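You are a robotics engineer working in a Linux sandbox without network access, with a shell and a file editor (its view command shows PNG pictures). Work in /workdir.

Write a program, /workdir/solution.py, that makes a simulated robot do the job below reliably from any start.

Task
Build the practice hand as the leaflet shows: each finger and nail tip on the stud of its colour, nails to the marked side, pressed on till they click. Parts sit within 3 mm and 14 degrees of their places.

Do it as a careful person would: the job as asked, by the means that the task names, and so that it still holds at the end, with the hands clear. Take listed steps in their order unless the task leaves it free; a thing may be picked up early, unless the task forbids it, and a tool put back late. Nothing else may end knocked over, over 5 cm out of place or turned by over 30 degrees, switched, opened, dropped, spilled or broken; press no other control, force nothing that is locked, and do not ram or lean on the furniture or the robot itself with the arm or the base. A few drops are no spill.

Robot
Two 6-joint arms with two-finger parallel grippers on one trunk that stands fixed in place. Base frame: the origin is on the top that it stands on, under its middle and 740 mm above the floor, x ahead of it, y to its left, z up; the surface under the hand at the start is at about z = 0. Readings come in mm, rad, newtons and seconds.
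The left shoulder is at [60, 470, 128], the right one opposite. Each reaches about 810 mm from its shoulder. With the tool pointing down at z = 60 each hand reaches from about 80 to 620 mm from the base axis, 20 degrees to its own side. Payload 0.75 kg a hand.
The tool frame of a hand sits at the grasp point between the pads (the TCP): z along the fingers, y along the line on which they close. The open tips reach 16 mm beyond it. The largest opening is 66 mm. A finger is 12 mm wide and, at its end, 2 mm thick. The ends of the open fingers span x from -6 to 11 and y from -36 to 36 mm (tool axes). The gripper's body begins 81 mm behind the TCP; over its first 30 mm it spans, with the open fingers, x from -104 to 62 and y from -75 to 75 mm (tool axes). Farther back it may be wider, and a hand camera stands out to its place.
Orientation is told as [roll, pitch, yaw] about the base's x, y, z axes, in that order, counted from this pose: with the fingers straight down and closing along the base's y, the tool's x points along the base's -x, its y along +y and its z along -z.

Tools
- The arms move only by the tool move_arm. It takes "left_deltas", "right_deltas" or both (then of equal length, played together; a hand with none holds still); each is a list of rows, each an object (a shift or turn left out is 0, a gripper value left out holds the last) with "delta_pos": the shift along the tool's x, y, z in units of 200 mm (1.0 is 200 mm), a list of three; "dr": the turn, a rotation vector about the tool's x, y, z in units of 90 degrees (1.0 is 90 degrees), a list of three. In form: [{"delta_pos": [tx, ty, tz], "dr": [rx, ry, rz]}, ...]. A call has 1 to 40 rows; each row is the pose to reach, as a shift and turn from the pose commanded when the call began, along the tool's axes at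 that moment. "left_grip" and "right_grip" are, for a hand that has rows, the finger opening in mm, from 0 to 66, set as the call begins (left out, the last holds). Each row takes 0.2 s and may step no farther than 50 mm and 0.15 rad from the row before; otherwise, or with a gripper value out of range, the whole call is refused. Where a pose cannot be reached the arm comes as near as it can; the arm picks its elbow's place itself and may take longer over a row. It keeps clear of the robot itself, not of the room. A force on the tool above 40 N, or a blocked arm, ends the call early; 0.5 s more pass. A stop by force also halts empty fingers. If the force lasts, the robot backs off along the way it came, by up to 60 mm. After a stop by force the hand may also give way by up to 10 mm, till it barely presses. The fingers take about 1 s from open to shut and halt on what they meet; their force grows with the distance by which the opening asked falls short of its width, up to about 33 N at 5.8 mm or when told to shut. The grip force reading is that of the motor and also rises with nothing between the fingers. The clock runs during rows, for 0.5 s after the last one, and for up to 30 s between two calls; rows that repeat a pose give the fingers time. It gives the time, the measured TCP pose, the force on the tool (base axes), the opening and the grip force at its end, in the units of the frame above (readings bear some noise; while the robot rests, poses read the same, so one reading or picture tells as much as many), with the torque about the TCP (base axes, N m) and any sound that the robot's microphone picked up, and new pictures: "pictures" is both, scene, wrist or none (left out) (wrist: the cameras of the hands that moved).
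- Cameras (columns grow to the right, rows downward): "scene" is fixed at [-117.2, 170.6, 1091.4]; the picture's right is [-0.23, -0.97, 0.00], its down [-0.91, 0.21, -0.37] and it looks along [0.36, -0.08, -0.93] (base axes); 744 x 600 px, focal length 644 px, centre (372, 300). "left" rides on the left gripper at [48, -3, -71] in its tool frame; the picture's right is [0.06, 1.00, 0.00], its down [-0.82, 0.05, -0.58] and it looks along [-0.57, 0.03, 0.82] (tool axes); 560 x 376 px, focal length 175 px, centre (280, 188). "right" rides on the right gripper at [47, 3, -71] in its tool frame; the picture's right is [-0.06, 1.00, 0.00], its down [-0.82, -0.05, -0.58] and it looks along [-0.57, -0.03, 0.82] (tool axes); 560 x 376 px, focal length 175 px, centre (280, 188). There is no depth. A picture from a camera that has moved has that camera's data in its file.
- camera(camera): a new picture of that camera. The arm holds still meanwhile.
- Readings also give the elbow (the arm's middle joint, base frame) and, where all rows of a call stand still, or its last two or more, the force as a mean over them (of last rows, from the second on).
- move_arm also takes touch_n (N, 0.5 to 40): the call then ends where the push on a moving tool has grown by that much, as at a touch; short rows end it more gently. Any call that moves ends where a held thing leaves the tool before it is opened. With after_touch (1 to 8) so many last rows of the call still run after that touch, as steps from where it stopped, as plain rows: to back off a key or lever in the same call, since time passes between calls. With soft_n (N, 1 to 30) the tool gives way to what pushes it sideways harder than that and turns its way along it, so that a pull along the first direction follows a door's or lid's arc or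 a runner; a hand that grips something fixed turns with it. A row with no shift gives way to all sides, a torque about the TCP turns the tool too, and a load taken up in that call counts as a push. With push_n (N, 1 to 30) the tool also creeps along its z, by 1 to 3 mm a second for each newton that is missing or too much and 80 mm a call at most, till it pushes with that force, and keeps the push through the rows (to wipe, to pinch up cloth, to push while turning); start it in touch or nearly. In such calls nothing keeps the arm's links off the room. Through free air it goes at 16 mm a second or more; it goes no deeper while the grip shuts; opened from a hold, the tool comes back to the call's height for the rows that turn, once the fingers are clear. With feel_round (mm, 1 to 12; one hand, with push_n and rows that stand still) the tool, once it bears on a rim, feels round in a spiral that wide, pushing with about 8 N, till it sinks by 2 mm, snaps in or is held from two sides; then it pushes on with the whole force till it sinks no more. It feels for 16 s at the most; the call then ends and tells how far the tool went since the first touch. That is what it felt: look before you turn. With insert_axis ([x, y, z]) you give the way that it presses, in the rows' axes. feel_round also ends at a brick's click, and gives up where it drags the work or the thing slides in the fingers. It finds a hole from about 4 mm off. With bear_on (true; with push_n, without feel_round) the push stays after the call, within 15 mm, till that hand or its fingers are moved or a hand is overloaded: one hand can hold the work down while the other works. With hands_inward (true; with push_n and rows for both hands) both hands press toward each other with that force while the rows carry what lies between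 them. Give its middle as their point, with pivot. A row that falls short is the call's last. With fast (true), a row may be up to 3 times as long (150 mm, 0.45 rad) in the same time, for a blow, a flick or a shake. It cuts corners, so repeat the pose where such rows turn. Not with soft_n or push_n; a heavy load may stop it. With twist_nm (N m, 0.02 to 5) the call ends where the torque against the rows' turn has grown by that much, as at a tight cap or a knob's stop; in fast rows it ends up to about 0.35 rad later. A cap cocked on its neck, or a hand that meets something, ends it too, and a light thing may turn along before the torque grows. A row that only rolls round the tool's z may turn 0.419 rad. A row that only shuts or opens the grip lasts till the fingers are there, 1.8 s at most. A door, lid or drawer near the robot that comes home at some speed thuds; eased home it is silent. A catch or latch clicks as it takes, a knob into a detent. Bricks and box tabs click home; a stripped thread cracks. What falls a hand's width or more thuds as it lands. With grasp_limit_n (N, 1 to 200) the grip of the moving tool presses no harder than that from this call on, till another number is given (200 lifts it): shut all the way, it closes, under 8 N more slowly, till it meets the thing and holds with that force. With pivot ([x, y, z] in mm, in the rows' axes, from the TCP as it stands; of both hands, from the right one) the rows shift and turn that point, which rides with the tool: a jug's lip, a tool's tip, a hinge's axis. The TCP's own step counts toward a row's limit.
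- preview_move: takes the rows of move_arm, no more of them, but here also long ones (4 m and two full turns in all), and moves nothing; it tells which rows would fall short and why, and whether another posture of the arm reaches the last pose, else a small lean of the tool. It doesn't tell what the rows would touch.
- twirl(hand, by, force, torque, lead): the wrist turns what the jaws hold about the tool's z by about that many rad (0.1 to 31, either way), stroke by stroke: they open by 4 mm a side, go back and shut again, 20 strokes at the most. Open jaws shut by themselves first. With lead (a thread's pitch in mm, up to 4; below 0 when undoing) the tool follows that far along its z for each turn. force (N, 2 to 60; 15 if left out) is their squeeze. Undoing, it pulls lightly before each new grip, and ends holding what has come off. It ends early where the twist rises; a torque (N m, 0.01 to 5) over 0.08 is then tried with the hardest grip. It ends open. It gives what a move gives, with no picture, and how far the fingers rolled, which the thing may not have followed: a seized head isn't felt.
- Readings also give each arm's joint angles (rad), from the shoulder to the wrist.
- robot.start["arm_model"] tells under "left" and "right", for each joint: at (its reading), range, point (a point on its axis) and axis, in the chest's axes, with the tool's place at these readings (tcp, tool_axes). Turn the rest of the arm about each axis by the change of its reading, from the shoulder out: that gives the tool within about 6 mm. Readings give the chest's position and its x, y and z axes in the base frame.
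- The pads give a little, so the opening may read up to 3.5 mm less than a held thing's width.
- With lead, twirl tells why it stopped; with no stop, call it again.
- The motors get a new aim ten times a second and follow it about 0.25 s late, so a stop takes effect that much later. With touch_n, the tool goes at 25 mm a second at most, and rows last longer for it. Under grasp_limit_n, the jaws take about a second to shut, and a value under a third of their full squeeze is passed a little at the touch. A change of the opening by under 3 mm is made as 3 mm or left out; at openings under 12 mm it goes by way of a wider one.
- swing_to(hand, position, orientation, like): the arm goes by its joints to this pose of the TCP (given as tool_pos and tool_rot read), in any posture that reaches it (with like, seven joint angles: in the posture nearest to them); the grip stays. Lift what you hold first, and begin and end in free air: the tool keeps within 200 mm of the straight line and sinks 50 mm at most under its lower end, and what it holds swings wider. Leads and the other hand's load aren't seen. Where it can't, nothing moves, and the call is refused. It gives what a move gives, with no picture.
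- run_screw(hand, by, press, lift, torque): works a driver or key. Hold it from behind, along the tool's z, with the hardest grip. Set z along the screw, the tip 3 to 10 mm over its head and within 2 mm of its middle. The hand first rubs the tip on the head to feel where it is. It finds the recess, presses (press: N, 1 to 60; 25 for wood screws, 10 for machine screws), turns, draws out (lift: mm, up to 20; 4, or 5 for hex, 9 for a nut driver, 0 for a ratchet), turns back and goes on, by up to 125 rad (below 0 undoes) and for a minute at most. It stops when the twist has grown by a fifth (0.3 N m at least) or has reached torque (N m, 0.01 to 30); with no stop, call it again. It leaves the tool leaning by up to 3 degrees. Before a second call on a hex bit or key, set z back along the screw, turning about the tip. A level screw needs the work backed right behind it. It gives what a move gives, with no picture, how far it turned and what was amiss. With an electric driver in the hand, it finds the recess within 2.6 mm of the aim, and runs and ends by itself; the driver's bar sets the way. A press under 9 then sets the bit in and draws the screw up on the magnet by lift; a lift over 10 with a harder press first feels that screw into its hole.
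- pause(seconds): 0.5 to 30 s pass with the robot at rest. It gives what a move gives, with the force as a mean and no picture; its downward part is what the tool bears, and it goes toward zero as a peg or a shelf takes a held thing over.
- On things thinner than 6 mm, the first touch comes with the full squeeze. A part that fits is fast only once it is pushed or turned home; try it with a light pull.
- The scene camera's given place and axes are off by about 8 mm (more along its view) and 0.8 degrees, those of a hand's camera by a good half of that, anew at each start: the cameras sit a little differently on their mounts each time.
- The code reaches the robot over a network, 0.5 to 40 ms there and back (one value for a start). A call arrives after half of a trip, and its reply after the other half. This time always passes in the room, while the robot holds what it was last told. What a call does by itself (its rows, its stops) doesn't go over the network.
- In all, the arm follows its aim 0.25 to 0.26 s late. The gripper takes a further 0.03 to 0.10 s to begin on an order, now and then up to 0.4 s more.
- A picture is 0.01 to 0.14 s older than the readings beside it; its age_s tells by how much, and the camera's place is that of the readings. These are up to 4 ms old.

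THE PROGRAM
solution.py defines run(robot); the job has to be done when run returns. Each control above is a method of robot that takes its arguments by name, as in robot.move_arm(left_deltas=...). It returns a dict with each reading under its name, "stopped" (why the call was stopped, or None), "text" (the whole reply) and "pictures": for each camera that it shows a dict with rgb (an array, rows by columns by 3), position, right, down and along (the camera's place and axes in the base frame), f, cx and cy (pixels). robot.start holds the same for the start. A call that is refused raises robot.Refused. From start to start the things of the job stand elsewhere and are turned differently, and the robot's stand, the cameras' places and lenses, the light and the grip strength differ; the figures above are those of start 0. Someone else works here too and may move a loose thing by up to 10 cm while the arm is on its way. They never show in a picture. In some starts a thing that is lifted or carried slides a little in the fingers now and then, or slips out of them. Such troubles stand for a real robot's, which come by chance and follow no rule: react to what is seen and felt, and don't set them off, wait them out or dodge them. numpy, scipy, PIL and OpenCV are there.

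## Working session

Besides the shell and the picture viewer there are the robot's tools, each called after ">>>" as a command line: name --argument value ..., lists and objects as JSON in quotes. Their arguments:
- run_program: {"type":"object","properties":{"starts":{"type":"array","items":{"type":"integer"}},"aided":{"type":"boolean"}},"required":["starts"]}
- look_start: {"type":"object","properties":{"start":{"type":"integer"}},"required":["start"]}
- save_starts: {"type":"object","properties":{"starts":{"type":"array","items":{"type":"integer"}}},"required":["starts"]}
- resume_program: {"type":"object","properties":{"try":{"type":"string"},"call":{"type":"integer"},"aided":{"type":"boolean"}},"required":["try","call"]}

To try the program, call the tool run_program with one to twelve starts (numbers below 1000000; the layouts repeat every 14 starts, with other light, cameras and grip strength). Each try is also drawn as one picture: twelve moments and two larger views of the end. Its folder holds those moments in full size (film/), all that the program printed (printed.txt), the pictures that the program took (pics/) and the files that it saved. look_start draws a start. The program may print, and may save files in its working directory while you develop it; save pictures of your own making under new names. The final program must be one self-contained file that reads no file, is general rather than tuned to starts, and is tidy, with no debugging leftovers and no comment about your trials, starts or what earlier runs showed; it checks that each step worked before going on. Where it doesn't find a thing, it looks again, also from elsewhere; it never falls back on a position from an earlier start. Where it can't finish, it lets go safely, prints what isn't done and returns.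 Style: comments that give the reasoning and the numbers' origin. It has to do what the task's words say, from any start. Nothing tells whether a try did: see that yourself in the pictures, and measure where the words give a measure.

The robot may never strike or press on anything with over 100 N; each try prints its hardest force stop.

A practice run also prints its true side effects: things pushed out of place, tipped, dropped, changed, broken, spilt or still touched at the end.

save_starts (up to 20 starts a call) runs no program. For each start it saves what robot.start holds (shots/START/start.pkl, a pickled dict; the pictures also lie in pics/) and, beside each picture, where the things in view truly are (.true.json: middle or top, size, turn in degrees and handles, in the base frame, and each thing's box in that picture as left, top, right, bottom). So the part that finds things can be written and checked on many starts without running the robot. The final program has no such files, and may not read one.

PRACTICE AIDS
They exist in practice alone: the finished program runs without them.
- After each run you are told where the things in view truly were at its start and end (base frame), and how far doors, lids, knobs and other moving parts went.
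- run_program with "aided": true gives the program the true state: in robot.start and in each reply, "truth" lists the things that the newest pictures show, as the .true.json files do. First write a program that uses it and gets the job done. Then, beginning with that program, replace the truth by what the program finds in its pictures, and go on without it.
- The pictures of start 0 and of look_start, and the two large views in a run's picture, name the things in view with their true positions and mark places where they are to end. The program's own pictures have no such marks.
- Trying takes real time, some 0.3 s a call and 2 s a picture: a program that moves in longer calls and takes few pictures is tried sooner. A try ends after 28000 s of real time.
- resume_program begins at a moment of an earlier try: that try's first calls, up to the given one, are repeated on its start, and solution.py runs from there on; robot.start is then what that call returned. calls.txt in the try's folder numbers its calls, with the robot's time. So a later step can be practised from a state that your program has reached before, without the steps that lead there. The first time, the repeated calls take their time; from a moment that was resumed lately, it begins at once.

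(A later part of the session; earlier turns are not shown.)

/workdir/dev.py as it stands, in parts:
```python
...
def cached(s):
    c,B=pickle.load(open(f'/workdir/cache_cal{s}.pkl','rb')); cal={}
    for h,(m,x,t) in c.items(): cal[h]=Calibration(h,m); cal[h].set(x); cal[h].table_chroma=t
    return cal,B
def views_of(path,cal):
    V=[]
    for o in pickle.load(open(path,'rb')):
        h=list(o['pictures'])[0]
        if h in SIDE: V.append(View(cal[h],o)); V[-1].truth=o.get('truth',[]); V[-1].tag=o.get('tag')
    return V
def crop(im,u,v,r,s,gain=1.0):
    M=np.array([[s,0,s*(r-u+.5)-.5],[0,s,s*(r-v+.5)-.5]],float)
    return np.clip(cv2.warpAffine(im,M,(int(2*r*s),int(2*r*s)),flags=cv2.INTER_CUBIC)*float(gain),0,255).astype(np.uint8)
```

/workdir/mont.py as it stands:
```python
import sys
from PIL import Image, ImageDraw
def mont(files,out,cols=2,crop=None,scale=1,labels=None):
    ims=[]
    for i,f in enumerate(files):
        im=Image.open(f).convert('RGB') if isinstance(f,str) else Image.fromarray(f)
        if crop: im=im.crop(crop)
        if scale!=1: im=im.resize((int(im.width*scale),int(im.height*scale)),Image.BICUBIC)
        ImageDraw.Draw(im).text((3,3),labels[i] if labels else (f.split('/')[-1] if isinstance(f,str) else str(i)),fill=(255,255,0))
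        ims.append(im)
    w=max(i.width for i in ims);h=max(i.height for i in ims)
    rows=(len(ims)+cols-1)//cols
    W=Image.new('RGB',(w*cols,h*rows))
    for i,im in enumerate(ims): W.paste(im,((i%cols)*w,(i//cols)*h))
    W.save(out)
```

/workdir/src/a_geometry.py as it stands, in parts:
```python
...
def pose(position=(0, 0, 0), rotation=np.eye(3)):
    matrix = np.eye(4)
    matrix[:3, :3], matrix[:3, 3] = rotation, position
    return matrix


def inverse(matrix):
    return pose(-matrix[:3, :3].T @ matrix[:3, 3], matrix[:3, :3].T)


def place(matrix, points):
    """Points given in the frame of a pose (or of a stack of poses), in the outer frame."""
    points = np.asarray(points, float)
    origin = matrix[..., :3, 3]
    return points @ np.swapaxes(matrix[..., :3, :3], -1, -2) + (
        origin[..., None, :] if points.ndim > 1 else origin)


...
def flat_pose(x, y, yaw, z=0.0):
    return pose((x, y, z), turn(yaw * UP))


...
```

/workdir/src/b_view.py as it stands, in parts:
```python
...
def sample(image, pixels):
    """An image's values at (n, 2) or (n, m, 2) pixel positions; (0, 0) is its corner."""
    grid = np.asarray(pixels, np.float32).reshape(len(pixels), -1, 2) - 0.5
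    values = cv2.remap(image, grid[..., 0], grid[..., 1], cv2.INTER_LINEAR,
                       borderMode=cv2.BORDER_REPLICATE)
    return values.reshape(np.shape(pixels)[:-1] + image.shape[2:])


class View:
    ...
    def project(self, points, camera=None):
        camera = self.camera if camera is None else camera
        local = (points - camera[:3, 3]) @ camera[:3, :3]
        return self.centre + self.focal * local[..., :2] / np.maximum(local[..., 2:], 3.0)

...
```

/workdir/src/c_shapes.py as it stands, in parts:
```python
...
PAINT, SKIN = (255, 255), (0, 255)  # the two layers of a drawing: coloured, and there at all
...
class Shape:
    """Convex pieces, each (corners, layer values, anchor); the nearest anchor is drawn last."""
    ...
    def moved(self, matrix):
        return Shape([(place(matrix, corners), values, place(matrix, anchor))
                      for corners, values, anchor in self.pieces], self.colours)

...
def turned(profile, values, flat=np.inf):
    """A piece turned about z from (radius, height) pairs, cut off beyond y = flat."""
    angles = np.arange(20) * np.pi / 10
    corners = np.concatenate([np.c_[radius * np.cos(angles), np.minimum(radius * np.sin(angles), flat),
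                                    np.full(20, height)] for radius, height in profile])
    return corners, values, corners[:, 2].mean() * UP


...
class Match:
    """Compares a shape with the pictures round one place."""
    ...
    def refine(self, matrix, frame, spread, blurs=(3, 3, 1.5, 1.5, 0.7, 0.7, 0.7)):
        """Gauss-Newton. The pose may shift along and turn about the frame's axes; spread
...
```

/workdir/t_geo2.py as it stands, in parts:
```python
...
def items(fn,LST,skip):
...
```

```bash
cd /workdir; cat src/c_shapes.py dev.py
```

```text
# --------------------------------------------------------------------------------------
# What the things look like, and fitting their shapes to pictures
# --------------------------------------------------------------------------------------

# Seen from NEUTRAL, each colour's chroma lies in a fan: its direction and half its width
# in degrees, and how far out it begins (wood is yellowish, the table greenish).
NEUTRAL = np.array([0.17, 0.0], np.float32)
COLOURS = {"red": (-3, 25, 0.24), "yellow": (270, 16, 0.38), "green": (215, 28, 0.2),
           "blue": (110, 21, 0.18), "purple": (58, 21, 0.18)}
PAINT, SKIN = (255, 255), (0, 255)  # the two layers of a drawing: coloured, and there at all


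def ramp(value, low, high):
    return np.clip((value - low) / (high - low), 0, 1)


def mask(view, name):
    """How surely each pixel shows the named colour, or skin, from 0 to 1."""
    if name not in view.masks:
        if name == "skin":
            red, blue = view.chroma[..., 0], view.chroma[..., 1]
            sure = ramp(red, 0.08, 0.18) * ramp(blue + 0.2 * red, -0.11, -0.05)
        else:
            hue, fan, onset = COLOURS[name]
            along, across = np.moveaxis((view.chroma - NEUTRAL) @ turn(hue * DEG * UP)[:2, :2], -1, 0)
            sure = ramp(along, onset, onset + 0.3) * ramp(np.tan(fan * DEG) * along - abs(across), -0.06, 0)
        view.masks[name] = (sure * ramp(view.brightness, 18, 32)).astype(np.float32)
    return view.masks[name]


# A gripper finger's cross-sections: tool z, from x, to x, and its inner and outer face
# counted from half the opening. Measured by showing one hand to the other's camera.
JAW = np.array([[16.2, -1.6, 8.6, 0, 2], [0, -7, 14, 1, 10.5], [-30, -26, 22, 3, 26.5],
                [-42, -30, 29, 4, 30], [-52, -22, 21, 4.5, 30], [-71, -21, 20, 5, 30]])


def clear_of_jaws(view):
    """1 where the picture shows the world, 0 where it shows the hand's own fingers."""
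    if "clear" not in view.masks:
        clear = np.ones(view.size[::-1], np.float32)
        for side in (1, -1):
            corners = [[x, side * (view.opening / 2 + y), z]
                       for z, *rest in JAW[:5] for x in rest[:2] for y in rest[2:]]
            pixels = view.project(np.array(corners), view.calibration.mount)
            cv2.fillConvexPoly(clear, cv2.convexHull(pixels.astype(np.int32)), 0)
        view.masks["clear"] = cv2.erode(clear, np.ones((5, 5), np.uint8))
    return view.masks["clear"]


class Shape:
    """Convex pieces, each (corners, layer values, anchor); the nearest anchor is drawn last."""

    def __init__(self, pieces, colours):
        self.pieces, self.colours = pieces, set(colours)
        self.corners = np.concatenate([corners for corners, _, _ in pieces])
        self.ends = np.cumsum([0] + [len(corners) for corners, _, _ in pieces])
        self.anchors = np.array([anchor for _, _, anchor in pieces], float)
        self.middle = (self.corners.min(0) + self.corners.max(0)) / 2
        self.reach = np.linalg.norm(self.corners - self.middle, axis=1).max()

    def moved(self, matrix):
        return Shape([(place(matrix, corners), values, place(matrix, anchor))
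                      for corners, values, anchor in self.pieces], self.colours)

    def __add__(self, other):
        return Shape(self.pieces + other.pieces, self.colours | other.colours)


def turned(profile, values, flat=np.inf):
    """A piece turned about z from (radius, height) pairs, cut off beyond y = flat."""
    angles = np.arange(20) * np.pi / 10
    corners = np.concatenate([np.c_[radius * np.cos(angles), np.minimum(radius * np.sin(angles), flat),
                                    np.full(20, height)] for radius, height in profile])
    return corners, values, corners[:, 2].mean() * UP


G=dict(sr=4.2,sf=2.0,band=11,rb=0.97,rm=1.0,rt=0.93,zm=.58, nb=1.0,dome=26,cyl=18,sh=1.0,z0=5,a0=45,a1=62,a2=58,a3=42,a4=12,z1=10,f2=.45,f3=.78,lean=0.,
 cr=8.5,cz=104,tx=-66,tz=70,pitch=23.5,x0=0,ty=0,dk=1.)
STUD_HEIGHT = 10.0


def stud(foot):
    """The D-shaped stud; its flat faces away from the nail side, which is -y."""
    r=G['sr']
    corners, values, anchor = turned([(r, foot), (r, foot + 8.5)], PAINT, G['sf'])
    tip = turned([(r-1, foot + STUD_HEIGHT)], PAINT, G['sf']-1)[0]
    return np.concatenate([corners, tip]), values, anchor


def finger_shape(colour, radius, length):
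    top = length - STUD_HEIGHT
    return Shape([turned([(radius*G['rb'], 0), (radius*G['rb'], G['band'])], PAINT),
                  turned([(radius*G['rb'], G['band']), (radius*G['rm'], top*G['zm']), (radius*G['rt'], top)], SKIN),
                  stud(top)], [colour])


def nail_shape(colour, radius, length):
    k=1+G['dk']*(length/40-1)
    r=radius*G['nb']; c=G['cyl']*k; d=G['dome']*k
    body = turned([(r, 0)]+[(r*np.cos(a), c+(d-c)*np.sin(a)) for a in (0,.5,.9,1.3)], SKIN)
    heights = np.array([G['z0'], G['z1'], G['z1']+(length-G['z1'])*G['f2'], G['z1']+(length-G['z1'])*G['f3'], length])
    widths = np.array([G['a0'], G['a1'], G['a2'], G['a3'], G['a4']]) * DEG
    pieces = [body]
    for low, high in zip(np.linspace(-1, 1, 5), np.linspace(-1, 1, 5)[1:]):
        corners = np.concatenate([np.c_[out * np.sin(share * widths), -out * np.cos(share * widths)+G['lean']*(heights/length)**2, heights]
                                  for share in (low, high) for out in (radius+G['sh']-.7, radius + G['sh'])])
        pieces.append((corners, PAINT, corners.mean(0) * [1, 1, 0] + body[2]))
    return Shape(pieces, [colour])


class Window:
    """The part of a picture round a point, as a camera aimed straight at it would see it."""

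    SCALE = 1.5  # pixels per mm at that point

    def __init__(self, view, middle, reach, colours, skin_weight):
        self.eye, self.distance = view.eye, np.linalg.norm(middle - view.eye)
        along = unit(middle - view.eye)
        right = unit(np.cross(view.camera[:3, 1], along))
        self.axes = np.stack([right, np.cross(along, right), along], 1)
        self.half = int(reach * self.SCALE)
        grid = (np.mgrid[:2 * self.half, :2 * self.half][::-1].transpose(1, 2, 0) - self.half) / self.SCALE
        self.pixels = view.project(middle + grid @ self.axes[:, :2].T)
        paint = np.max([sample(mask(view, colour), self.pixels) for colour in colours], 0)
        skin = sample(mask(view, "skin"), self.pixels)
        # Where paint meets skin the blend is neither; the closing fills that seam.
        whole = cv2.morphologyEx(np.minimum(paint + skin, 1), cv2.MORPH_CLOSE, np.ones((5, 5), np.uint8))
        self.seen = np.dstack([paint, whole])
        inside = (abs(self.pixels - view.size / 2) < view.size / 2 - 1).all(-1)
        # Paper, the palm and glossy wood pass for skin too: patches wider than any part.
        wide = cv2.morphologyEx(cv2.blur(skin, (5, 5)), cv2.MORPH_OPEN, np.ones((35, 35), np.uint8))
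        self.known = (np.dstack([np.ones_like(wide), 1 - ramp(wide, 0.1, 0.6)])
                      * (sample(clear_of_jaws(view), self.pixels) * inside)[..., None])
        # Far pictures tell less: their pixels are coarser and the arm's errors count more.
        self.weights = np.float32([1, skin_weight]) * np.float32(min(100 / self.distance, 1.3))

    def draw(self, shape, matrix):
        local = (place(matrix, shape.corners) - self.eye) @ self.axes
        flat = local[:, :2] / np.maximum(local[:, 2:], 5) * self.distance * self.SCALE + self.half
        flat = (flat * 16).astype(np.int32)
        image = np.zeros((2 * self.half, 2 * self.half, 3), np.uint8)
        for i in np.argsort(-np.linalg.norm(place(matrix, shape.anchors) - self.eye, axis=1)):
            hull = cv2.convexHull(flat[shape.ends[i]:shape.ends[i + 1]])
            cv2.fillConvexPoly(image, hull, shape.pieces[i][1], cv2.LINE_AA, 4)
        return image[..., :2] * np.float32(1 / 255)

    def weighted(self, layers, blur):
        """Blurred by so many mm, thinned out to match, and weighted, as a vector."""
        step = max(int(blur * self.SCALE), 1)
        smooth = cv2.GaussianBlur(layers * self.known, (0, 0), blur * self.SCALE)
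        return (smooth[::step, ::step] * (self.weights * step)).ravel()


class Match:
    """Compares a shape with the pictures round one place."""

    def __init__(self, views, shape, near, slack=12, skin_weight=0.6):
        middle = place(near, shape.middle)
        self.shape, self.cache = shape, {}
        self.windows = [Window(view, middle, shape.reach + slack, shape.colours, skin_weight)
                        for view in views]

    def seen(self, blur):
        if blur not in self.cache:
            self.cache[blur] = np.concatenate([w.weighted(w.seen, blur) for w in self.windows])
        return self.cache[blur]

    def drawn(self, matrix, blur):
        return np.concatenate([w.weighted(w.draw(self.shape, matrix), blur) for w in self.windows])

    def score(self, matrix, blur=1.0):
        """1 where the pictures bear out all of the shape, 0 where they bear out half."""
        drawn = self.drawn(matrix, blur)
        return (2 * drawn @ self.seen(blur) - drawn @ drawn) / (drawn @ drawn + 20)

    def refine(self, matrix, frame, spread, blurs=(3, 3, 1.5, 1.5, 0.7, 0.7, 0.7)):
        """Gauss-Newton. The pose may shift along and turn about the frame's axes; spread
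        tells how far each of the six is likely to be off (0 holds it)."""
        spread = np.array(spread, float)
        free, offsets = np.flatnonzero(spread), np.zeros(6)
        inner = inverse(frame) @ matrix

        def posed(numbers):
            return frame @ pose(numbers[:3], turn(numbers[3:])) @ inner

        for blur in blurs:
            steps = np.diag([0.5, 0.5, 0.5, 0.03, 0.03, 0.06]) * max(blur, 1)
            drawn = self.drawn(posed(offsets), blur)
            slopes = np.array([(self.drawn(posed(offsets + steps[i]), blur) - drawn) / steps[i, i]
                               for i in free])
            prior = 4 / spread[free] ** 2
            offsets[free] += np.linalg.solve(slopes @ slopes.T + np.diag(prior),
                                             slopes @ (self.seen(blur) - drawn) - prior * offsets[free])
        return posed(offsets)


import glob,pickle,time,json,sys
exec(compile(''.join(open(f).read() for f in sorted(glob.glob('/workdir/src/*.py'))),'SRC','exec'))
from mont import mont
np.set_printoptions(precision=2,suppress=True,linewidth=200)
def load_survey(path):
    L=[o for o in pickle.load(open(path,'rb')) if 'scene' not in o['pictures']]
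    cal={}
    for h in SIDE:
        M=[inverse(read_tool(o,h))@read_camera(o['pictures'][h]) for o in L if h in o['pictures']]
        cal[h]=Calibration(h,pose(np.mean([m[:3,3] for m in M],0),Rotation.from_matrix([m[:3,:3] for m in M]).mean().as_matrix()))
    return L,cal,[View(cal[list(o['pictures'])[0]],o) for o in L]
def cached(s):
    c,B=pickle.load(open(f'/workdir/cache_cal{s}.pkl','rb')); cal={}
    for h,(m,x,t) in c.items(): cal[h]=Calibration(h,m); cal[h].set(x); cal[h].table_chroma=t
    return cal,B
def views_of(path,cal):
    V=[]
    for o in pickle.load(open(path,'rb')):
        h=list(o['pictures'])[0]
        if h in SIDE: V.append(View(cal[h],o)); V[-1].truth=o.get('truth',[]); V[-1].tag=o.get('tag')
    return V
def crop(im,u,v,r,s,gain=1.0):
    M=np.array([[s,0,s*(r-u+.5)-.5],[0,s,s*(r-v+.5)-.5]],float)
    return np.clip(cv2.warpAffine(im,M,(int(2*r*s),int(2*r*s)),flags=cv2.INTER_CUBIC)*float(gain),0,255).astype(np.uint8)
```

```bash
cd /workdir; cat kin.py exp/base.py exp/cal.py exp/e6h.py; cat mklay.py t_geo.py t_geo2.py mont.py
```

```text
import numpy as np
from scipy.spatial.transform import Rotation as Rot
def rx(a): c,s=np.cos(a),np.sin(a); return np.array([[1,0,0],[0,c,-s],[0,s,c]])
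def ry(a): c,s=np.cos(a),np.sin(a); return np.array([[c,0,s],[0,1,0],[-s,0,c]])
def rz(a): c,s=np.cos(a),np.sin(a); return np.array([[c,-s,0],[s,c,0],[0,0,1]])
TOOL0=np.array([[0,0,1],[0,1,0],[-1,0,0.]])
SIDE={'left':1,'right':-1}
def canon(h,j):
    j=np.array(j)[[0,1,3,4,5,6]]; s=-SIDE[h]; return j*[s,1,1,s,1,s]-[0,0,np.pi/2,0,0,0]
def fk(h,q):
    R=rz(q[0])@ry(q[1]); e=np.array([60,470*SIDE[h],128.])+R@[60,0,300]
    R=R@ry(q[2]); w=e+R@[300,0,0]; R=R@rx(q[3])@ry(q[4])@rx(q[5])
    return w+R@[200,0,0],R@TOOL0
def ik(h,p,R):
    w=p-200*R[:,2]-[60,470*SIDE[h],128]; q1=np.arctan2(w[1],w[0]); r=np.hypot(w[0],w[1]); d=np.hypot(r,w[2]); a=np.hypot(60,300)
    A=np.arccos((a*a+d*d-9e4)/(2*a*d)); el=np.arctan2(w[2],r)+A; q2=np.arctan2(300,60)-el
    f=np.array([r-a*np.cos(el),w[2]-a*np.sin(el)]); pit=-np.arctan2(f[1],f[0])
    M=(rz(q1)@ry(pit)).T@R@TOOL0.T
    q5=np.arccos(M[0,0]); return np.array([q1,q2,pit-q2,np.arctan2(M[1,0],-M[2,0]),q5,np.arctan2(M[0,1],M[0,2])])
import numpy as np, pickle
from scipy.spatial.transform import Rotation as Rot
R0=np.diag([-1.,1,-1])
def Rrpy(r): return Rot.from_euler('xyz',r).as_matrix()@R0
def rpy(R): return Rot.from_matrix(R@R0).as_euler('xyz')
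def rv(v): return Rot.from_rotvec(v).as_matrix()
def lg(R): return Rot.from_matrix(R).as_rotvec()
def tool(yaw,lean=0,side=0):
    # yaw deg; lean>0: camera side goes down (body toward tool +x)
    return Rrpy([0,0,np.radians(yaw)])@rv([0,-np.radians(lean),0])@rv([np.radians(side),0,0])
np.set_printoptions(precision=2,suppress=True,linewidth=200)
class B:
    def __init__(s,robot):
        s.r=robot; s.o=robot.start; s.cmd={}; s.LOG=[]
        for h in('left','right'): s.cmd[h]=s.pose(h)
    def pose(s,h): return np.array(s.o[h+'_tool_pos']),Rrpy(s.o[h+'_tool_rot'])
    def swing(s,h,p,R,**k):
        try: s.o=s.r.swing_to(hand=h,position=list(map(float,p)),orientation=list(map(float,rpy(R))),**k)
        except s.r.Refused as e:
            print('refused',p,e); return False
        s.cmd[h]=(np.array(p,float),R); return True
    def rows(s,h,p,R,step=30,hold=0):
        p0,Rc=s.cmd[h]; d=Rc.T@(np.array(p)-p0); w=lg(Rc.T@R)
        n=int(max(1,np.ceil(np.linalg.norm(d)/step),np.ceil(np.linalg.norm(w)/0.14)))
        f=[(i+1)/n for i in range(n)]+[1]*hold
        return [dict(delta_pos=list(map(float,d*t/200)),dr=list(map(float,w*t/(np.pi/2)))) for t in f]
    def move(s,h,p=None,R=None,step=30,hold=0,grip=None,**k):
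        if p is None: p=s.cmd[h][0]
        if R is None: R=s.cmd[h][1]
        k[h+'_deltas']=s.rows(h,p,R,step,hold)
        if grip is not None: k[h+'_grip']=grip
        s.o=s.r.move_arm(**k); s.cmd[h]=(np.array(p,float),R)
        if s.o['stopped']: print('STOP',s.o['stopped'])
        return s.o
    def settle(s,h,p,R,n=4,tol=0.7,gain=0.8):
        for i in range(n):
            q,Q=s.pose(h); e=np.array(p)-q; w=lg(R@Q.T)
            if np.linalg.norm(e)<tol and np.linalg.norm(w)<0.01: break
            s.move(h,s.cmd[h][0]+gain*e,rv(gain*w)@s.cmd[h][1])
    def cam(s,c,tag=None):
        o=s.r.camera(camera=c); o['tag']=tag; s.LOG.append(o); return o
    def extra(s):
        return ' | '.join(l for l in s.o['text'].split('\n') if not l.startswith(('left_','right_','chest','time')))
    def save(s): pickle.dump(s.LOG,open('log.pkl','wb'))
CALX=dict(zip(('left','right'),[np.array(v) for v in (
[-3.746, -0.854, 0.675, 8.619, 6.487, -10.014, 2.58, -2.891, -3.304, 0.161, 0.968, 0.002, 0.0, 0.0, 0.0, 0.0, -0.0, 0.0, 16.091, -1.768, -2.16, 1.107, -0.598],
[-1.129, 0.299, -0.642, 1.436, -0.544, -0.268, 3.23, 2.047, -1.491, -0.234, -0.471, -0.006, -0.0, 0.0, 0.0, 0.0, 0.0, -0.0, -3.615, 0.37, 1.136, 0.016, 0.05],
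)]))
def camof(p):
    R=np.c_[p['right'],p['down'],p['along']]; u,s,vt=np.linalg.svd(R); return np.array(p['position'],float),u@vt
def true_of(h,p,R):
    x=CALX[h]; p,R=fk(h,ik(h,p,R)+x[:6]/100); T=rv([x[21]/100,x[22]/100,0]); b=np.array([60,470*SIDE[h],0])
    return b+T@(p+x[18:21]-b),T@R
def read_of(h,p,R):
    x=CALX[h]; T=rv([x[21]/100,x[22]/100,0]); b=np.array([60,470*SIDE[h],0])
    return fk(h,ik(h,T.T@(np.array(p)-b)+b-x[18:21],T.T@R)-x[:6]/100)
class C(B):
    def true(s,h): return true_of(h,*s.pose(h))
    def go(s,h,p,R,sw=False,n=3,**k):
        pr,Rr=read_of(h,p,R)
        if not np.isfinite(pr).all(): print('out of reach',p); return False
        if sw:
            if not s.swing(h,pr+[0,0,10],Rr): return False
        else:
            q,Q=s.pose(h); off=s.cmd[h][0]-q
            s.move(h,pr+np.clip(off,-12,12),Rr,**k)
        s.settle(h,pr,Rr,n); return True
    def shot(s,h,tag=None,cam=None):
        o=s.move(h,pictures='wrist') if cam is None else dict(s.o,**{k:v for k,v in s.r.camera(camera=cam).items() if k in('pictures','truth')})
        o=dict(o,tag=tag); s.LOG.append(o); return o
def tr(o,size):
    for t in o.get('truth',[]):
        if 'size' in t and list(t['size'])==size: return t
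def ex(b): return ' | '.join(l for l in b.extra().split(' | ') if 'joints allow' not in l)
def show(b,h,tag,size=[18,18,63]):
    o=b.shot(h,tag); t=tr(o,size); s=tr(o,[138,124,114]); p,R=b.true(h)
    print(tag,'tcp',p.round(1),np.degrees(rpy(R)).round(1),'w',o[h+'_grip_width'],'F',o[h+'_force'],'part',t and (t['centre'],t['yaw'],t['tilt']),'stand',s and (s['centre'],s['yaw']),ex(b))
    return t
def resync(b,h):
    p,R=b.pose(h); b.swing(h,p+[0,0,12],R)
from dev import *
SZ={(20,40):'Fr',(17,54):'Fy',(18,63):'Fg',(17,58):'Fb',(15,44):'Fp',(18,42):'Nr',(16,38):'Ny',(17,40):'Ng',(16,37):'Nb',(14,35):'Np'}
def key(t):
    if 'size' not in t: return None
    k=SZ.get((t['size'][0],t['size'][2]))
    if k: return k
    if 'board' in t['name']: return 'BL' if t['centre'][1]>0 else 'BR'
    if 'stand' in t['name']: return 'S'
    if t['name']=='practice hand leaflet': return 'L'
if __name__=='__main__':
  LAY={}
  for s in range(14):
    T=[t for f in glob.glob(f'shots/{s}/pics/*.true.json') for t in json.load(open(f))['things']]
    for f in glob.glob(f'runs/006_start{s}/log.pkl'): T+=[t for o in pickle.load(open(f,'rb')) for t in o.get('truth',[])]
    LAY[s]={key(t):t for t in T[::-1] if key(t)}
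  pickle.dump(LAY,open('layouts.pkl','wb'))
  ims=[]
  for s,L in LAY.items():
    im=np.full((430,700,3),230,np.uint8); P=lambda p:(np.array([350-0.8*p[1],350-0.8*p[0]])*16).astype(np.int32)
    def poly(pts,c): cv2.fillConvexPoly(im,np.array([P(p) for p in pts]),c,cv2.LINE_AA,4)
    def box(c,yaw,a,b): return [np.array(c)+i*a*heading(yaw)+j*b*heading(yaw+np.pi/2) for i,j in((1,1),(1,-1),(-1,-1),(-1,1))]
    for k in('BL','BR'): poly(box(L[k]['centre'],L[k]['yaw']*DEG,85,120),(210,170,110))
    poly(box(L['L']['centre'],L['L']['yaw']*DEG,210,96),(255,255,255))
    S=L['S']; c=np.array(S['centre'])+7*heading(S['yaw']*DEG); cv2.circle(im,tuple(P(c)),int(62*.8*16),(40,40,40),-1,cv2.LINE_AA,4); poly(box(S['centre']-7*heading(S['yaw']*DEG),S['yaw']*DEG,62,10),(200,170,150))
    for c,r in(((0,0),45),((60,470),100),((60,-470),100)): cv2.circle(im,tuple(P(c)),int(r*.8*16),(120,120,120),-1,cv2.LINE_AA,4)
    txt=[]
    for k,t in L.items():
        if k[0] not in 'FN': continue
        col=dict(r=(220,0,0),y=(200,200,0),g=(0,150,0),b=(0,0,220),p=(150,0,200))[k[1]]; r=t['size'][0]/2
        if t['tilt']<10: cv2.circle(im,tuple(P(t['centre'])),int(r*.8*16),col,-1,cv2.LINE_AA,4)
        else:
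            poly(box(t['centre'],t['yaw']*DEG,r,t['size'][2]/2),col)
            B=L['BL' if t['centre'][1]>0 else 'BR']; loc=place(inverse(flat_pose(*B['centre'][:2],B['yaw']*DEG+np.pi/2)),t['centre']); d=abs(loc[:2])-BOARD_HALF
            gap=np.linalg.norm(np.maximum(d,0))+min(d.max(),0)-r; a=(t['yaw']-B['yaw']+(0 if d[1]>d[0] else 90)+90)%180-90
            if gap<16: txt.append('%s g%.0f a%.0f z%.0f t%d'%(k,gap,a,t['centre'][2],t['tilt']))
    print(s,'; '.join(txt)); ims.append(im)
  mont(ims,'v/a.png',cols=3,scale=0.85)
import dev
from dev import *
cal,B=cached(0); V=views_of('runs/005_start0/log.pkl',cal)
LAY=pickle.load(open('layouts.pkl','rb'))[0]
def w2(p):
    k='left' if p[1]>0 else 'right'; T=LAY['BL' if p[1]>0 else 'BR']
    return B[k]@inverse(flat_pose(*T['centre'][:2],(T['yaw']+90)*DEG))
def st(k):
    t=LAY[k]; return w2(t['centre'])@flat_pose(*t['centre'][:2],t['yaw']*DEG,15)
def ly(k,hd,roll,L):
    t=LAY[k]; return w2(t['centre'])@pose(t['centre'],turn(hd*DEG*UP)@turn(np.pi/2*Y)@turn(roll*DEG*UP))@pose((0,0,-L/2))
def overlay(m,T):
    out=[]
    for w,v in zip(m.windows,m.views):
        im=np.clip(sample(v.rgb,w.pixels)*1.3,0,255).astype(np.uint8); d=w.draw(m.shape,T)
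        S=3; im=cv2.resize(im,None,fx=S,fy=S,interpolation=cv2.INTER_CUBIC); d=cv2.resize(d,None,fx=S,fy=S)
        for c,col in((1,(255,255,255)),(0,(0,255,255))):
            cv2.drawContours(im,cv2.findContours((d[...,c]>.5).astype(np.uint8),cv2.RETR_LIST,cv2.CHAIN_APPROX_NONE)[0],-1,col,1)
        se=cv2.resize((np.dstack([w.seen[...,0],w.seen[...,1]*.6,(1-w.known[...,1]).clip(0,1)])*255).astype(np.uint8),None,fx=S,fy=S)
        out.append(cv2.resize(np.vstack([im,se]),(230,460),interpolation=cv2.INTER_AREA))
    return out
F=[('yellow',8.5,54,st('Fy'),[6,7,8,9]),('red',10,40,st('Fr'),[10,11]),('green',9,63,st('Fg'),[12,13,14,15,16])]
N=[('green',8.5,40,st('Ng'),list(range(20,28)))]
for k,c,r,L,idx,fn,LST in(('Fp','purple',7.5,44,[17,18],finger_shape,F),('Fb','blue',8.5,58,[19],finger_shape,F),('Nr','red',9,42,[28,29],nail_shape,N),('Np','purple',7,35,[30],nail_shape,N),('Ny','yellow',8,38,[31],nail_shape,N)):
    sh=fn(c,r,L); m=Match([V[i] for i in idx],sh,ly(k,0,0,L),20)
    T=max((ly(k,LAY[k]['yaw']+a,ro,L) for a in(90,-90) for ro in range(0,360,45)),key=lambda T:m.score(T,3)); LST.append((c,r,L,T,idx))
if __name__=='__main__':
  ims=[]
  for fn,LST in((finger_shape,F),(nail_shape,N)):
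    for c,r,L,T,idx in LST:
        sh=fn(c,r,L); m=Match([V[i] for i in idx],sh,T,6); m.views=[V[i] for i in idx]; t=time.time()
        T2=m.refine(T,T@pose((0,0,L/2)),[5,5,5,.2,.2,.5]); print(c,m.score(T),m.score(T2),(inverse(T)@T2)[:3,3],turn_vector(inverse(T)@T2)/DEG,time.time()-t)
        ims+=overlay(m,T2)
  mont(ims[::2]+ims[-3::2],'v/a.png',cols=8)
from t_geo import *
G=dev.G
def sunk(sh): return Shape([(np.maximum(c,[-99,-99,3.5]),v,a) for c,v,a in sh.pieces],sh.colours)
def stand_shape():
    P=[]
    for i,c in enumerate(COLOURS):
        x,y,z=(G['tx'],G['ty'],G['tz']) if i==0 else ((i-2.5)*G['pitch'],0,G['cz'])
        P.append(Shape([turned([(G['cr']*([10,8.5,9,8.5,7.5][i]/8.5)**G['x0'],-.3),(G['cr']*([10,8.5,9,8.5,7.5][i]/8.5)**G['x0'],0)],PAINT),stud(0)],[c]).moved(pose((x,y,z))))
    S=Shape([(np.array([[x,y,z] for x,y in((-47,0),(-42,7),(-42,-7),(42,7),(42,-7),(47,0),(0,12),(0,-12)) for z in(103,85)],float),SKIN,np.array([0,0,80.]))],[])
    for p in P: S=S+p
    return S
def optimise(items,keys,skin=0.6):
    for it in range(4):
        for I in items:
            m=Match([V[I['i']]],I['fn'](),I['T0'],12,skin); m.views=[V[I['i']]]; I['m']=m
            I['T']=m.refine(I['T0'],I['T0']@pose(m.shape.middle),I['sp'])
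        for rep in range(2):
          for k,d in keys.items():
            c=[]; g=G[k]
            for s in(-1,0,1):
                G[k]=g+s*d; tot=0
                for I in items:
                    m=I['m']; m.shape=I['fn'](); tot+=np.sum((m.drawn(I['T'],.7)-m.seen(.7))**2)
                c.append(tot)
            cu=c[0]-2*c[1]+c[2]; G[k]=g+d*(np.clip((c[0]-c[2])/(2*cu),-1.5,1.5) if cu>0 else np.argmin(c)-1)
        print(round(c[1]),{k:round(float(G[k]),2) for k in keys})
    print([(I['i'],round(float(I['m'].score(I['T'])),2),(I['T']-I['T0'])[:3,3].round(0).tolist(),round(turn_vector(inverse(I['T0'])@I['T'])[2]/DEG)) for I in items])
    return [x for I in items for x in overlay(I['m'],I['T'])]
def items(fn,LST,skip):
    out=[]
    for c,r,L,T,idx in LST:
        up=T[2,2]>.9; f=(lambda c=c,r=r,L=L,up=up:sunk(fn(c,r,L)) if up else fn(c,r,L))
        idx=[i for i in idx if i not in skip]
        if not idx: continue
        if not up: T=Match([V[i] for i in idx],f(),T,12).refine(T,T@pose((0,0,L/2)),[3,3,3,.2,.2,.5])
        out+=[dict(i=i,fn=f,T0=T,sp=[2,2,2,.01,.01,.05] if up else [1,1,1,.03,.03,.2]) for i in idx]
    return out
ims=optimise(items(finger_shape,F,(9,10,11,12)),dict(sr=.3,sf=.3,band=.5,rb=.03,rm=.03,rt=.03))
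ims2=optimise(items(nail_shape,N,()),dict(nb=.03,dome=1,cyl=1.5,sh=.3,z0=.7,a0=5,a1=4,a2=4,a3=4,a4=4,z1=1.5,lean=.5,dk=.3))
t=LAY['S']; T=w2([0,1,0])@flat_pose(*(t['centre']+7*heading(t['yaw']*DEG))[:2],t['yaw']*DEG); G['x0']=.5
ims3=optimise([dict(i=i,fn=stand_shape,T0=T,sp=[3,3,2,.01,.01,.03]) for i in range(6)],dict(cr=.3,x0=.3,cz=.5,tx=.5,ty=.5,tz=.7,pitch=.1,sr=.3,sf=.3),0)
mont([i[:230] for i in ims[3:]+ims2[1:]+ims3],'v/a.png',cols=8)
import sys
from PIL import Image, ImageDraw
def mont(files,out,cols=2,crop=None,scale=1,labels=None):
    ims=[]
    for i,f in enumerate(files):
        im=Image.open(f).convert('RGB') if isinstance(f,str) else Image.fromarray(f)
        if crop: im=im.crop(crop)
        if scale!=1: im=im.resize((int(im.width*scale),int(im.height*scale)),Image.BICUBIC)
        ImageDraw.Draw(im).text((3,3),labels[i] if labels else (f.split('/')[-1] if isinstance(f,str) else str(i)),fill=(255,255,0))
        ims.append(im)
    w=max(i.width for i in ims);h=max(i.height for i in ims)
    rows=(len(ims)+cols-1)//cols
    W=Image.new('RGB',(w*cols,h*rows))
    for i,im in enumerate(ims): W.paste(im,((i%cols)*w,(i//cols)*h))
    W.save(out)
```

View /workdir/start0/pics/000_scene.png

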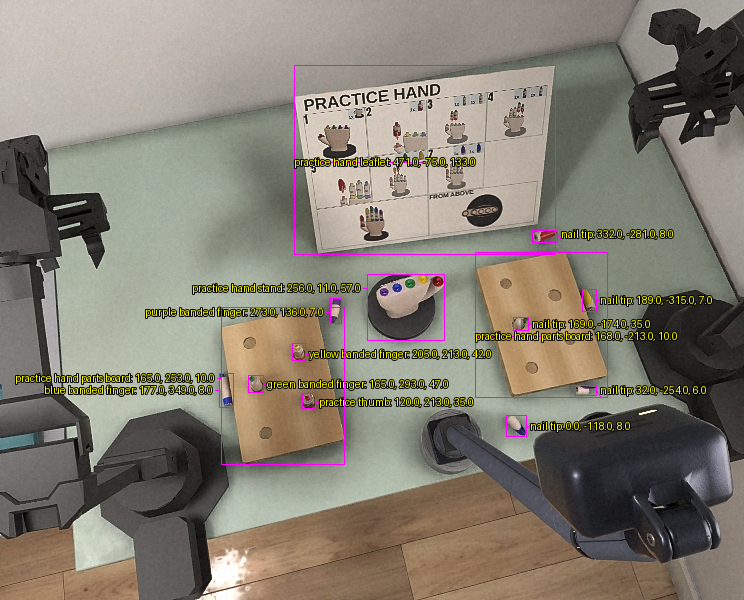

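```bash
cd /workdir; export OMP_NUM_THREADS=1 OPENBLAS_NUM_THREADS=1; python3 - <<'E'
import pickle
L=pickle.load(open('layouts.pkl','rb'))
for s in L: print(s,sorted(L[s]), L[s].get('S',{}).get('centre'), L[s].get('S',{}).get('yaw'))
print(L[0]['Fg'],L[0]['S'],L[0]['Nr'])
E
cat exp/e7.py exp/e8.py | head -80
```

```text
0 ['BL', 'BR', 'Fb', 'Fg', 'Fp', 'Fr', 'Fy', 'L', 'Nb', 'Ng', 'Np', 'Nr', 'Ny', 'S'] [256.0, 11.0, 57.0] 96.0
1 ['BL', 'BR', 'Fb', 'Fg', 'Fp', 'Fr', 'Fy', 'L', 'Nb', 'Ng', 'Np', 'Nr', 'Ny', 'S'] [175.0, 3.0, 57.0] 150.0
2 ['BL', 'BR', 'Fb', 'Fg', 'Fp', 'Fr', 'Fy', 'L', 'Nb', 'Ng', 'Np', 'Nr', 'Ny', 'S'] [147.0, -27.0, 57.0] -82.0
3 ['BL', 'BR', 'Fb', 'Fg', 'Fp', 'Fr', 'Fy', 'L', 'Nb', 'Ng', 'Np', 'Nr', 'Ny', 'S'] [257.0, 44.0, 57.0] -116.0
4 ['BL', 'BR', 'Fb', 'Fg', 'Fp', 'Fr', 'Fy', 'L', 'Nb', 'Ng', 'Np', 'Nr', 'Ny', 'S'] [167.0, 33.0, 57.0] -71.0
5 ['BL', 'BR', 'Fb', 'Fg', 'Fp', 'Fr', 'Fy', 'L', 'Nb', 'Ng', 'Np', 'Nr', 'Ny', 'S'] [188.0, -30.0, 57.0] 102.0
6 ['BL', 'BR', 'Fb', 'Fg', 'Fp', 'Fr', 'Fy', 'L', 'Nb', 'Ng', 'Np', 'Nr', 'Ny', 'S'] [152.0, 24.0, 57.0] -90.0
7 ['BL', 'BR', 'Fb', 'Fg', 'Fp', 'Fr', 'Fy', 'L', 'Nb', 'Ng', 'Np', 'Nr', 'Ny', 'S'] [199.0, 26.0, 57.0] -103.0
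8 ['BR', 'Fb', 'Fg', 'Fp', 'Fr', 'Fy', 'L', 'Nb', 'Ng', 'Np', 'Nr', 'Ny', 'S'] [148.0, 6.0, 57.0] -100.0
9 ['BL', 'BR', 'Fb', 'Fg', 'Fp', 'Fr', 'Fy', 'Nb', 'Ng', 'Np', 'Nr', 'Ny', 'S'] [141.0, 28.0, 57.0] -7.0
10 ['BL', 'BR', 'Fb', 'Fg', 'Fp', 'Fr', 'Fy', 'Nb', 'Ng', 'Np', 'Nr', 'Ny', 'S'] [174.0, 16.0, 57.0] 139.0
11 ['BL', 'BR', 'Fb', 'Fg', 'Fp', 'Fr', 'Fy', 'Nb', 'Ng', 'Np', 'Nr', 'Ny', 'S'] [164.0, 28.0, 57.0] 75.0
12 ['BL', 'BR', 'Fb', 'Fg', 'Fp', 'Fr', 'Fy', 'L', 'Nb', 'Ng', 'Np', 'Nr', 'Ny', 'S'] [209.0, 11.0, 57.0] -178.0
13 ['BL', 'BR', 'Fb', 'Fg', 'Fp', 'Fr', 'Fy', 'Nb', 'Ng', 'Np', 'Nr', 'Ny', 'S'] [253.0, -2.0, 57.0] -134.0
{'name': 'green banded finger', 'centre': [165.0, 293.0, 47.0], 'size': [18.0, 18.0, 63.0], 'yaw': 127.0, 'tilt': 0, 'foot_top_z': [15.0, 78.0], 'box': [248, 375, 263, 392]} {'name': 'practice hand stand', 'centre': [256.0, 11.0, 57.0], 'size': [138.0, 124.0, 114.0], 'yaw': 96.0, 'tilt': 0, 'foot_top_z': [0.0, 114.0], 'box': [367, 274, 444, 340]} {'name': 'nail tip', 'centre': [332.0, -281.0, 8.0], 'size': [18.0, 19.0, 42.0], 'yaw': -178.0, 'tilt': 99, 'foot_top_z': [-8.0, 25.0], 'box': [532, 230, 557, 242]}
def run(robot):
    b=B(robot); D=[]
    def jm(h,q,hold=0):
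        p,R=fk(h,q); o=b.move(h,p,R,hold=hold); D.append((h,q.copy(),{k:v for k,v in o.items() if k.startswith(h) or k=='time'}))
    for h in('left','right'):
        s=SIDE[h]
        p,R=b.pose(h); b.move(h,[p[0],p[1],max(p[2],300)])
        for P,yaw,lean in (([180,20*s,230],-90*s,0),([200,250*s,150],-45*s,0),([180,20*s,230],-20*s,20)):
            R=tool(yaw,lean); b.swing(h,P,R); q0=ik(h,np.array(P,float),R)
            sg=np.array([1,1,-1,1,1,1])
            seq=[0,.04,.045,.04,.035,.03,.025,.02,.015,.01,0,-.005,-.005,0,.005,.01,.015,.02,.025,.03] if lean==0 else [.04,0,-.04,0]
            for a in seq: jm(h,q0+a*sg)
            if lean==0:
                for i in range(3): jm(h,q0+a*sg,hold=9)
        b.swing(h,[240,s*420,300],tool(0))
    pickle.dump(D,open('log.pkl','wb'))
def run(robot):
    b=C(robot); h='left'
    R=tool(-53); b.go(h,[163,292,200],R,sw=True,n=1); b.move(h,grip=36); b.go(h,[163,292,105],R)
    b.go(h,[163,292,43],R); show(b,h,'at')
    b.move(h,grip=0,hold=5); show(b,h,'grip')
    b.go(h,[165,293,180],R,n=1)
    R=tool(-84); b.go(h,[254,7,175],R); t=show(b,h,'over')
    p=b.true(h)[0]+np.array([256.5,6.3,104+31.5+20])-t['centre']; b.go(h,p,R,n=3); t=show(b,h,'servo'); print(p)
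    b.save()
```

```bash
cd /workdir; python3 - <<'E'
s=open('src/c_shapes.py').read()
a=s.index('G=dict('); b=s.index('class Window:')
new='''# All sizes were fitted to close pictures. Each thing's z runs up its axis from its foot,
# and its -y is the nail side. Finger and nail tip: (radius, length), in the leaflet's order.
FINGERS = {"red": (10, 40), "yellow": (8.5, 54), "green": (9, 63), "blue": (8.5, 58), "purple": (7.5, 44)}
NAILS = {"red": (9, 42), "yellow": (8, 38), "green": (8.5, 40), "blue": (8, 37), "purple": (7, 35)}
COLLARS = {"red": (-66, 0, 70), "yellow": (-35.25, 0, 104), "green": (-11.75, 0, 104),
           "blue": (11.75, 0, 104), "purple": (35.25, 0, 104)}
STUD_HEIGHT, BAND_HEIGHT, KNUCKLE = 10.0, 11.0, 0.58  # the knuckle as a share of the body


def stud(foot):
    """The D-shaped stud; its flat faces away from the nail side."""
    corners, values, anchor = turned([(3.4, foot), (3.4, foot + 8.5)], PAINT, 1.5)
    return np.concatenate([corners, turned([(2.4, foot + STUD_HEIGHT)], PAINT, 0.5)[0]]), values, anchor


def finger_shape(colour):
    radius, length = FINGERS[colour]
    top = length - STUD_HEIGHT
    body = [(radius - 0.6, BAND_HEIGHT), (radius - 0.4, KNUCKLE * top), (radius - 1.2, top)]
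    return Shape([turned([(radius - 0.6, 0), body[0]], PAINT), turned(body, SKIN), stud(top)], [colour])


def nail_shape(colour):
    """A domed tip, and a pointed shell on its nail side, drawn as four strips."""
    radius, length = NAILS[colour]
    rise = 1.1 * radius
    dome = [((radius - 1) * np.cos(a), length - 12.5 - rise + rise * np.sin(a)) for a in (0, 0.5, 0.9, 1.3)]
    pieces = [turned([(radius - 1, 0)] + dome, SKIN)]
    heights = np.r_[5.4, 11.4 + (length - 11.4) * np.array([0, 0.45, 0.78, 1])]
    widths, flare = np.array([31, 51, 49, 37, 5]) * DEG, 0.67 * (heights / length) ** 2
    for low in (-1, -0.5, 0, 0.5):
        corners = np.concatenate([
            np.c_[out * np.sin(share * widths), -out * np.cos(share * widths) - flare, heights]
            for share in (low, low + 0.5) for out in (radius - 0.45, radius + 0.25)])
        pieces.append((corners, PAINT, corners.mean(0) * [1, 1, 0] + pieces[0][2]))
    return Shape(pieces, [colour])


def stand_shape():
    """The palm's top with its five coloured collars and studs."""
    rim = [(-47, 0), (-42, 7), (-42, -7), (0, 12), (0, -12), (42, 7), (42, -7), (47, 0)]
    shape = Shape([(np.array([(x, y, z) for x, y in rim for z in (85.0, 103)]), SKIN, 80 * UP)], [])
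    for colour, collar in COLLARS.items():
        disc = turned([(FINGERS[colour][0] - 0.7, z) for z in (-0.3, 0)], PAINT)
        shape += Shape([disc, stud(0)], [colour]).moved(pose(collar))
    return shape


'''
open('src/c_shapes.py','w').write(s[:a]+new+s[b:])
E
cat > t_crease.py <<'E'
from dev import *
cal,B=cached(0); V=views_of('runs/005_start0/log.pkl',cal)
LAY=pickle.load(open('layouts.pkl','rb'))[0]
def w2(p):
    k='left' if p[1]>0 else 'right'; T=LAY['BL' if p[1]>0 else 'BR']
    return B[k]@inverse(flat_pose(*T['centre'][:2],(T['yaw']+90)*DEG))
def st(k):
    t=LAY[k]; return w2(t['centre'])@flat_pose(*t['centre'][:2],t['yaw']*DEG,15)
ims=[]
for c,k,idx in (('yellow','Fy',[6,7,8]),('green','Fg',[13,14,15,16])):
  r,L=FINGERS[c]
  for i in idx:
    v=V[i]; T=st(k); m=Match([v],finger_shape(c),T); T=m.refine(T,T,[2,2,1,0,0,0])
    a=np.arange(-180,180,2)*DEG; z=np.arange(L-10,0,-.25)
    P=np.stack(np.broadcast_arrays(r*np.sin(a),-r*np.cos(a),z[:,None]),-1)
    U=sample(v.rgb,v.project(place(T,P.reshape(-1,3))).reshape(*P.shape[:2],2))
    e=place(inverse(T),v.eye); print(c,i,e.round(),np.degrees(np.arctan2(e[0],-e[1])).round())
    vis=(np.sin(a)*e[0]-np.cos(a)*e[1]>r); U=(U*vis[None,:,None]).astype(np.uint8)
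    u=v.project(place(T,[0,0,L/2])); 
    ims.append(np.hstack([cv2.resize(U,(360,240)),crop(v.rgb,*u,40,3)]))
mont(ims,'v/a.png',cols=2)
E
export OMP_NUM_THREADS=1 OPENBLAS_NUM_THREADS=1; python3 t_crease.py
```

```text
yellow 6 [ -6.  29. 111.] -168.0
yellow 7 [-27.  -5. 110.] -80.0
yellow 8 [  6. -26. 112.] 13.0
green 13 [ 28.   6. 111.] 102.0
green 14 [  6. -28. 111.] 13.0
green 15 [-5. 68. 73.] -175.0
green 16 [ 50. -46.  74.] 48.0
```

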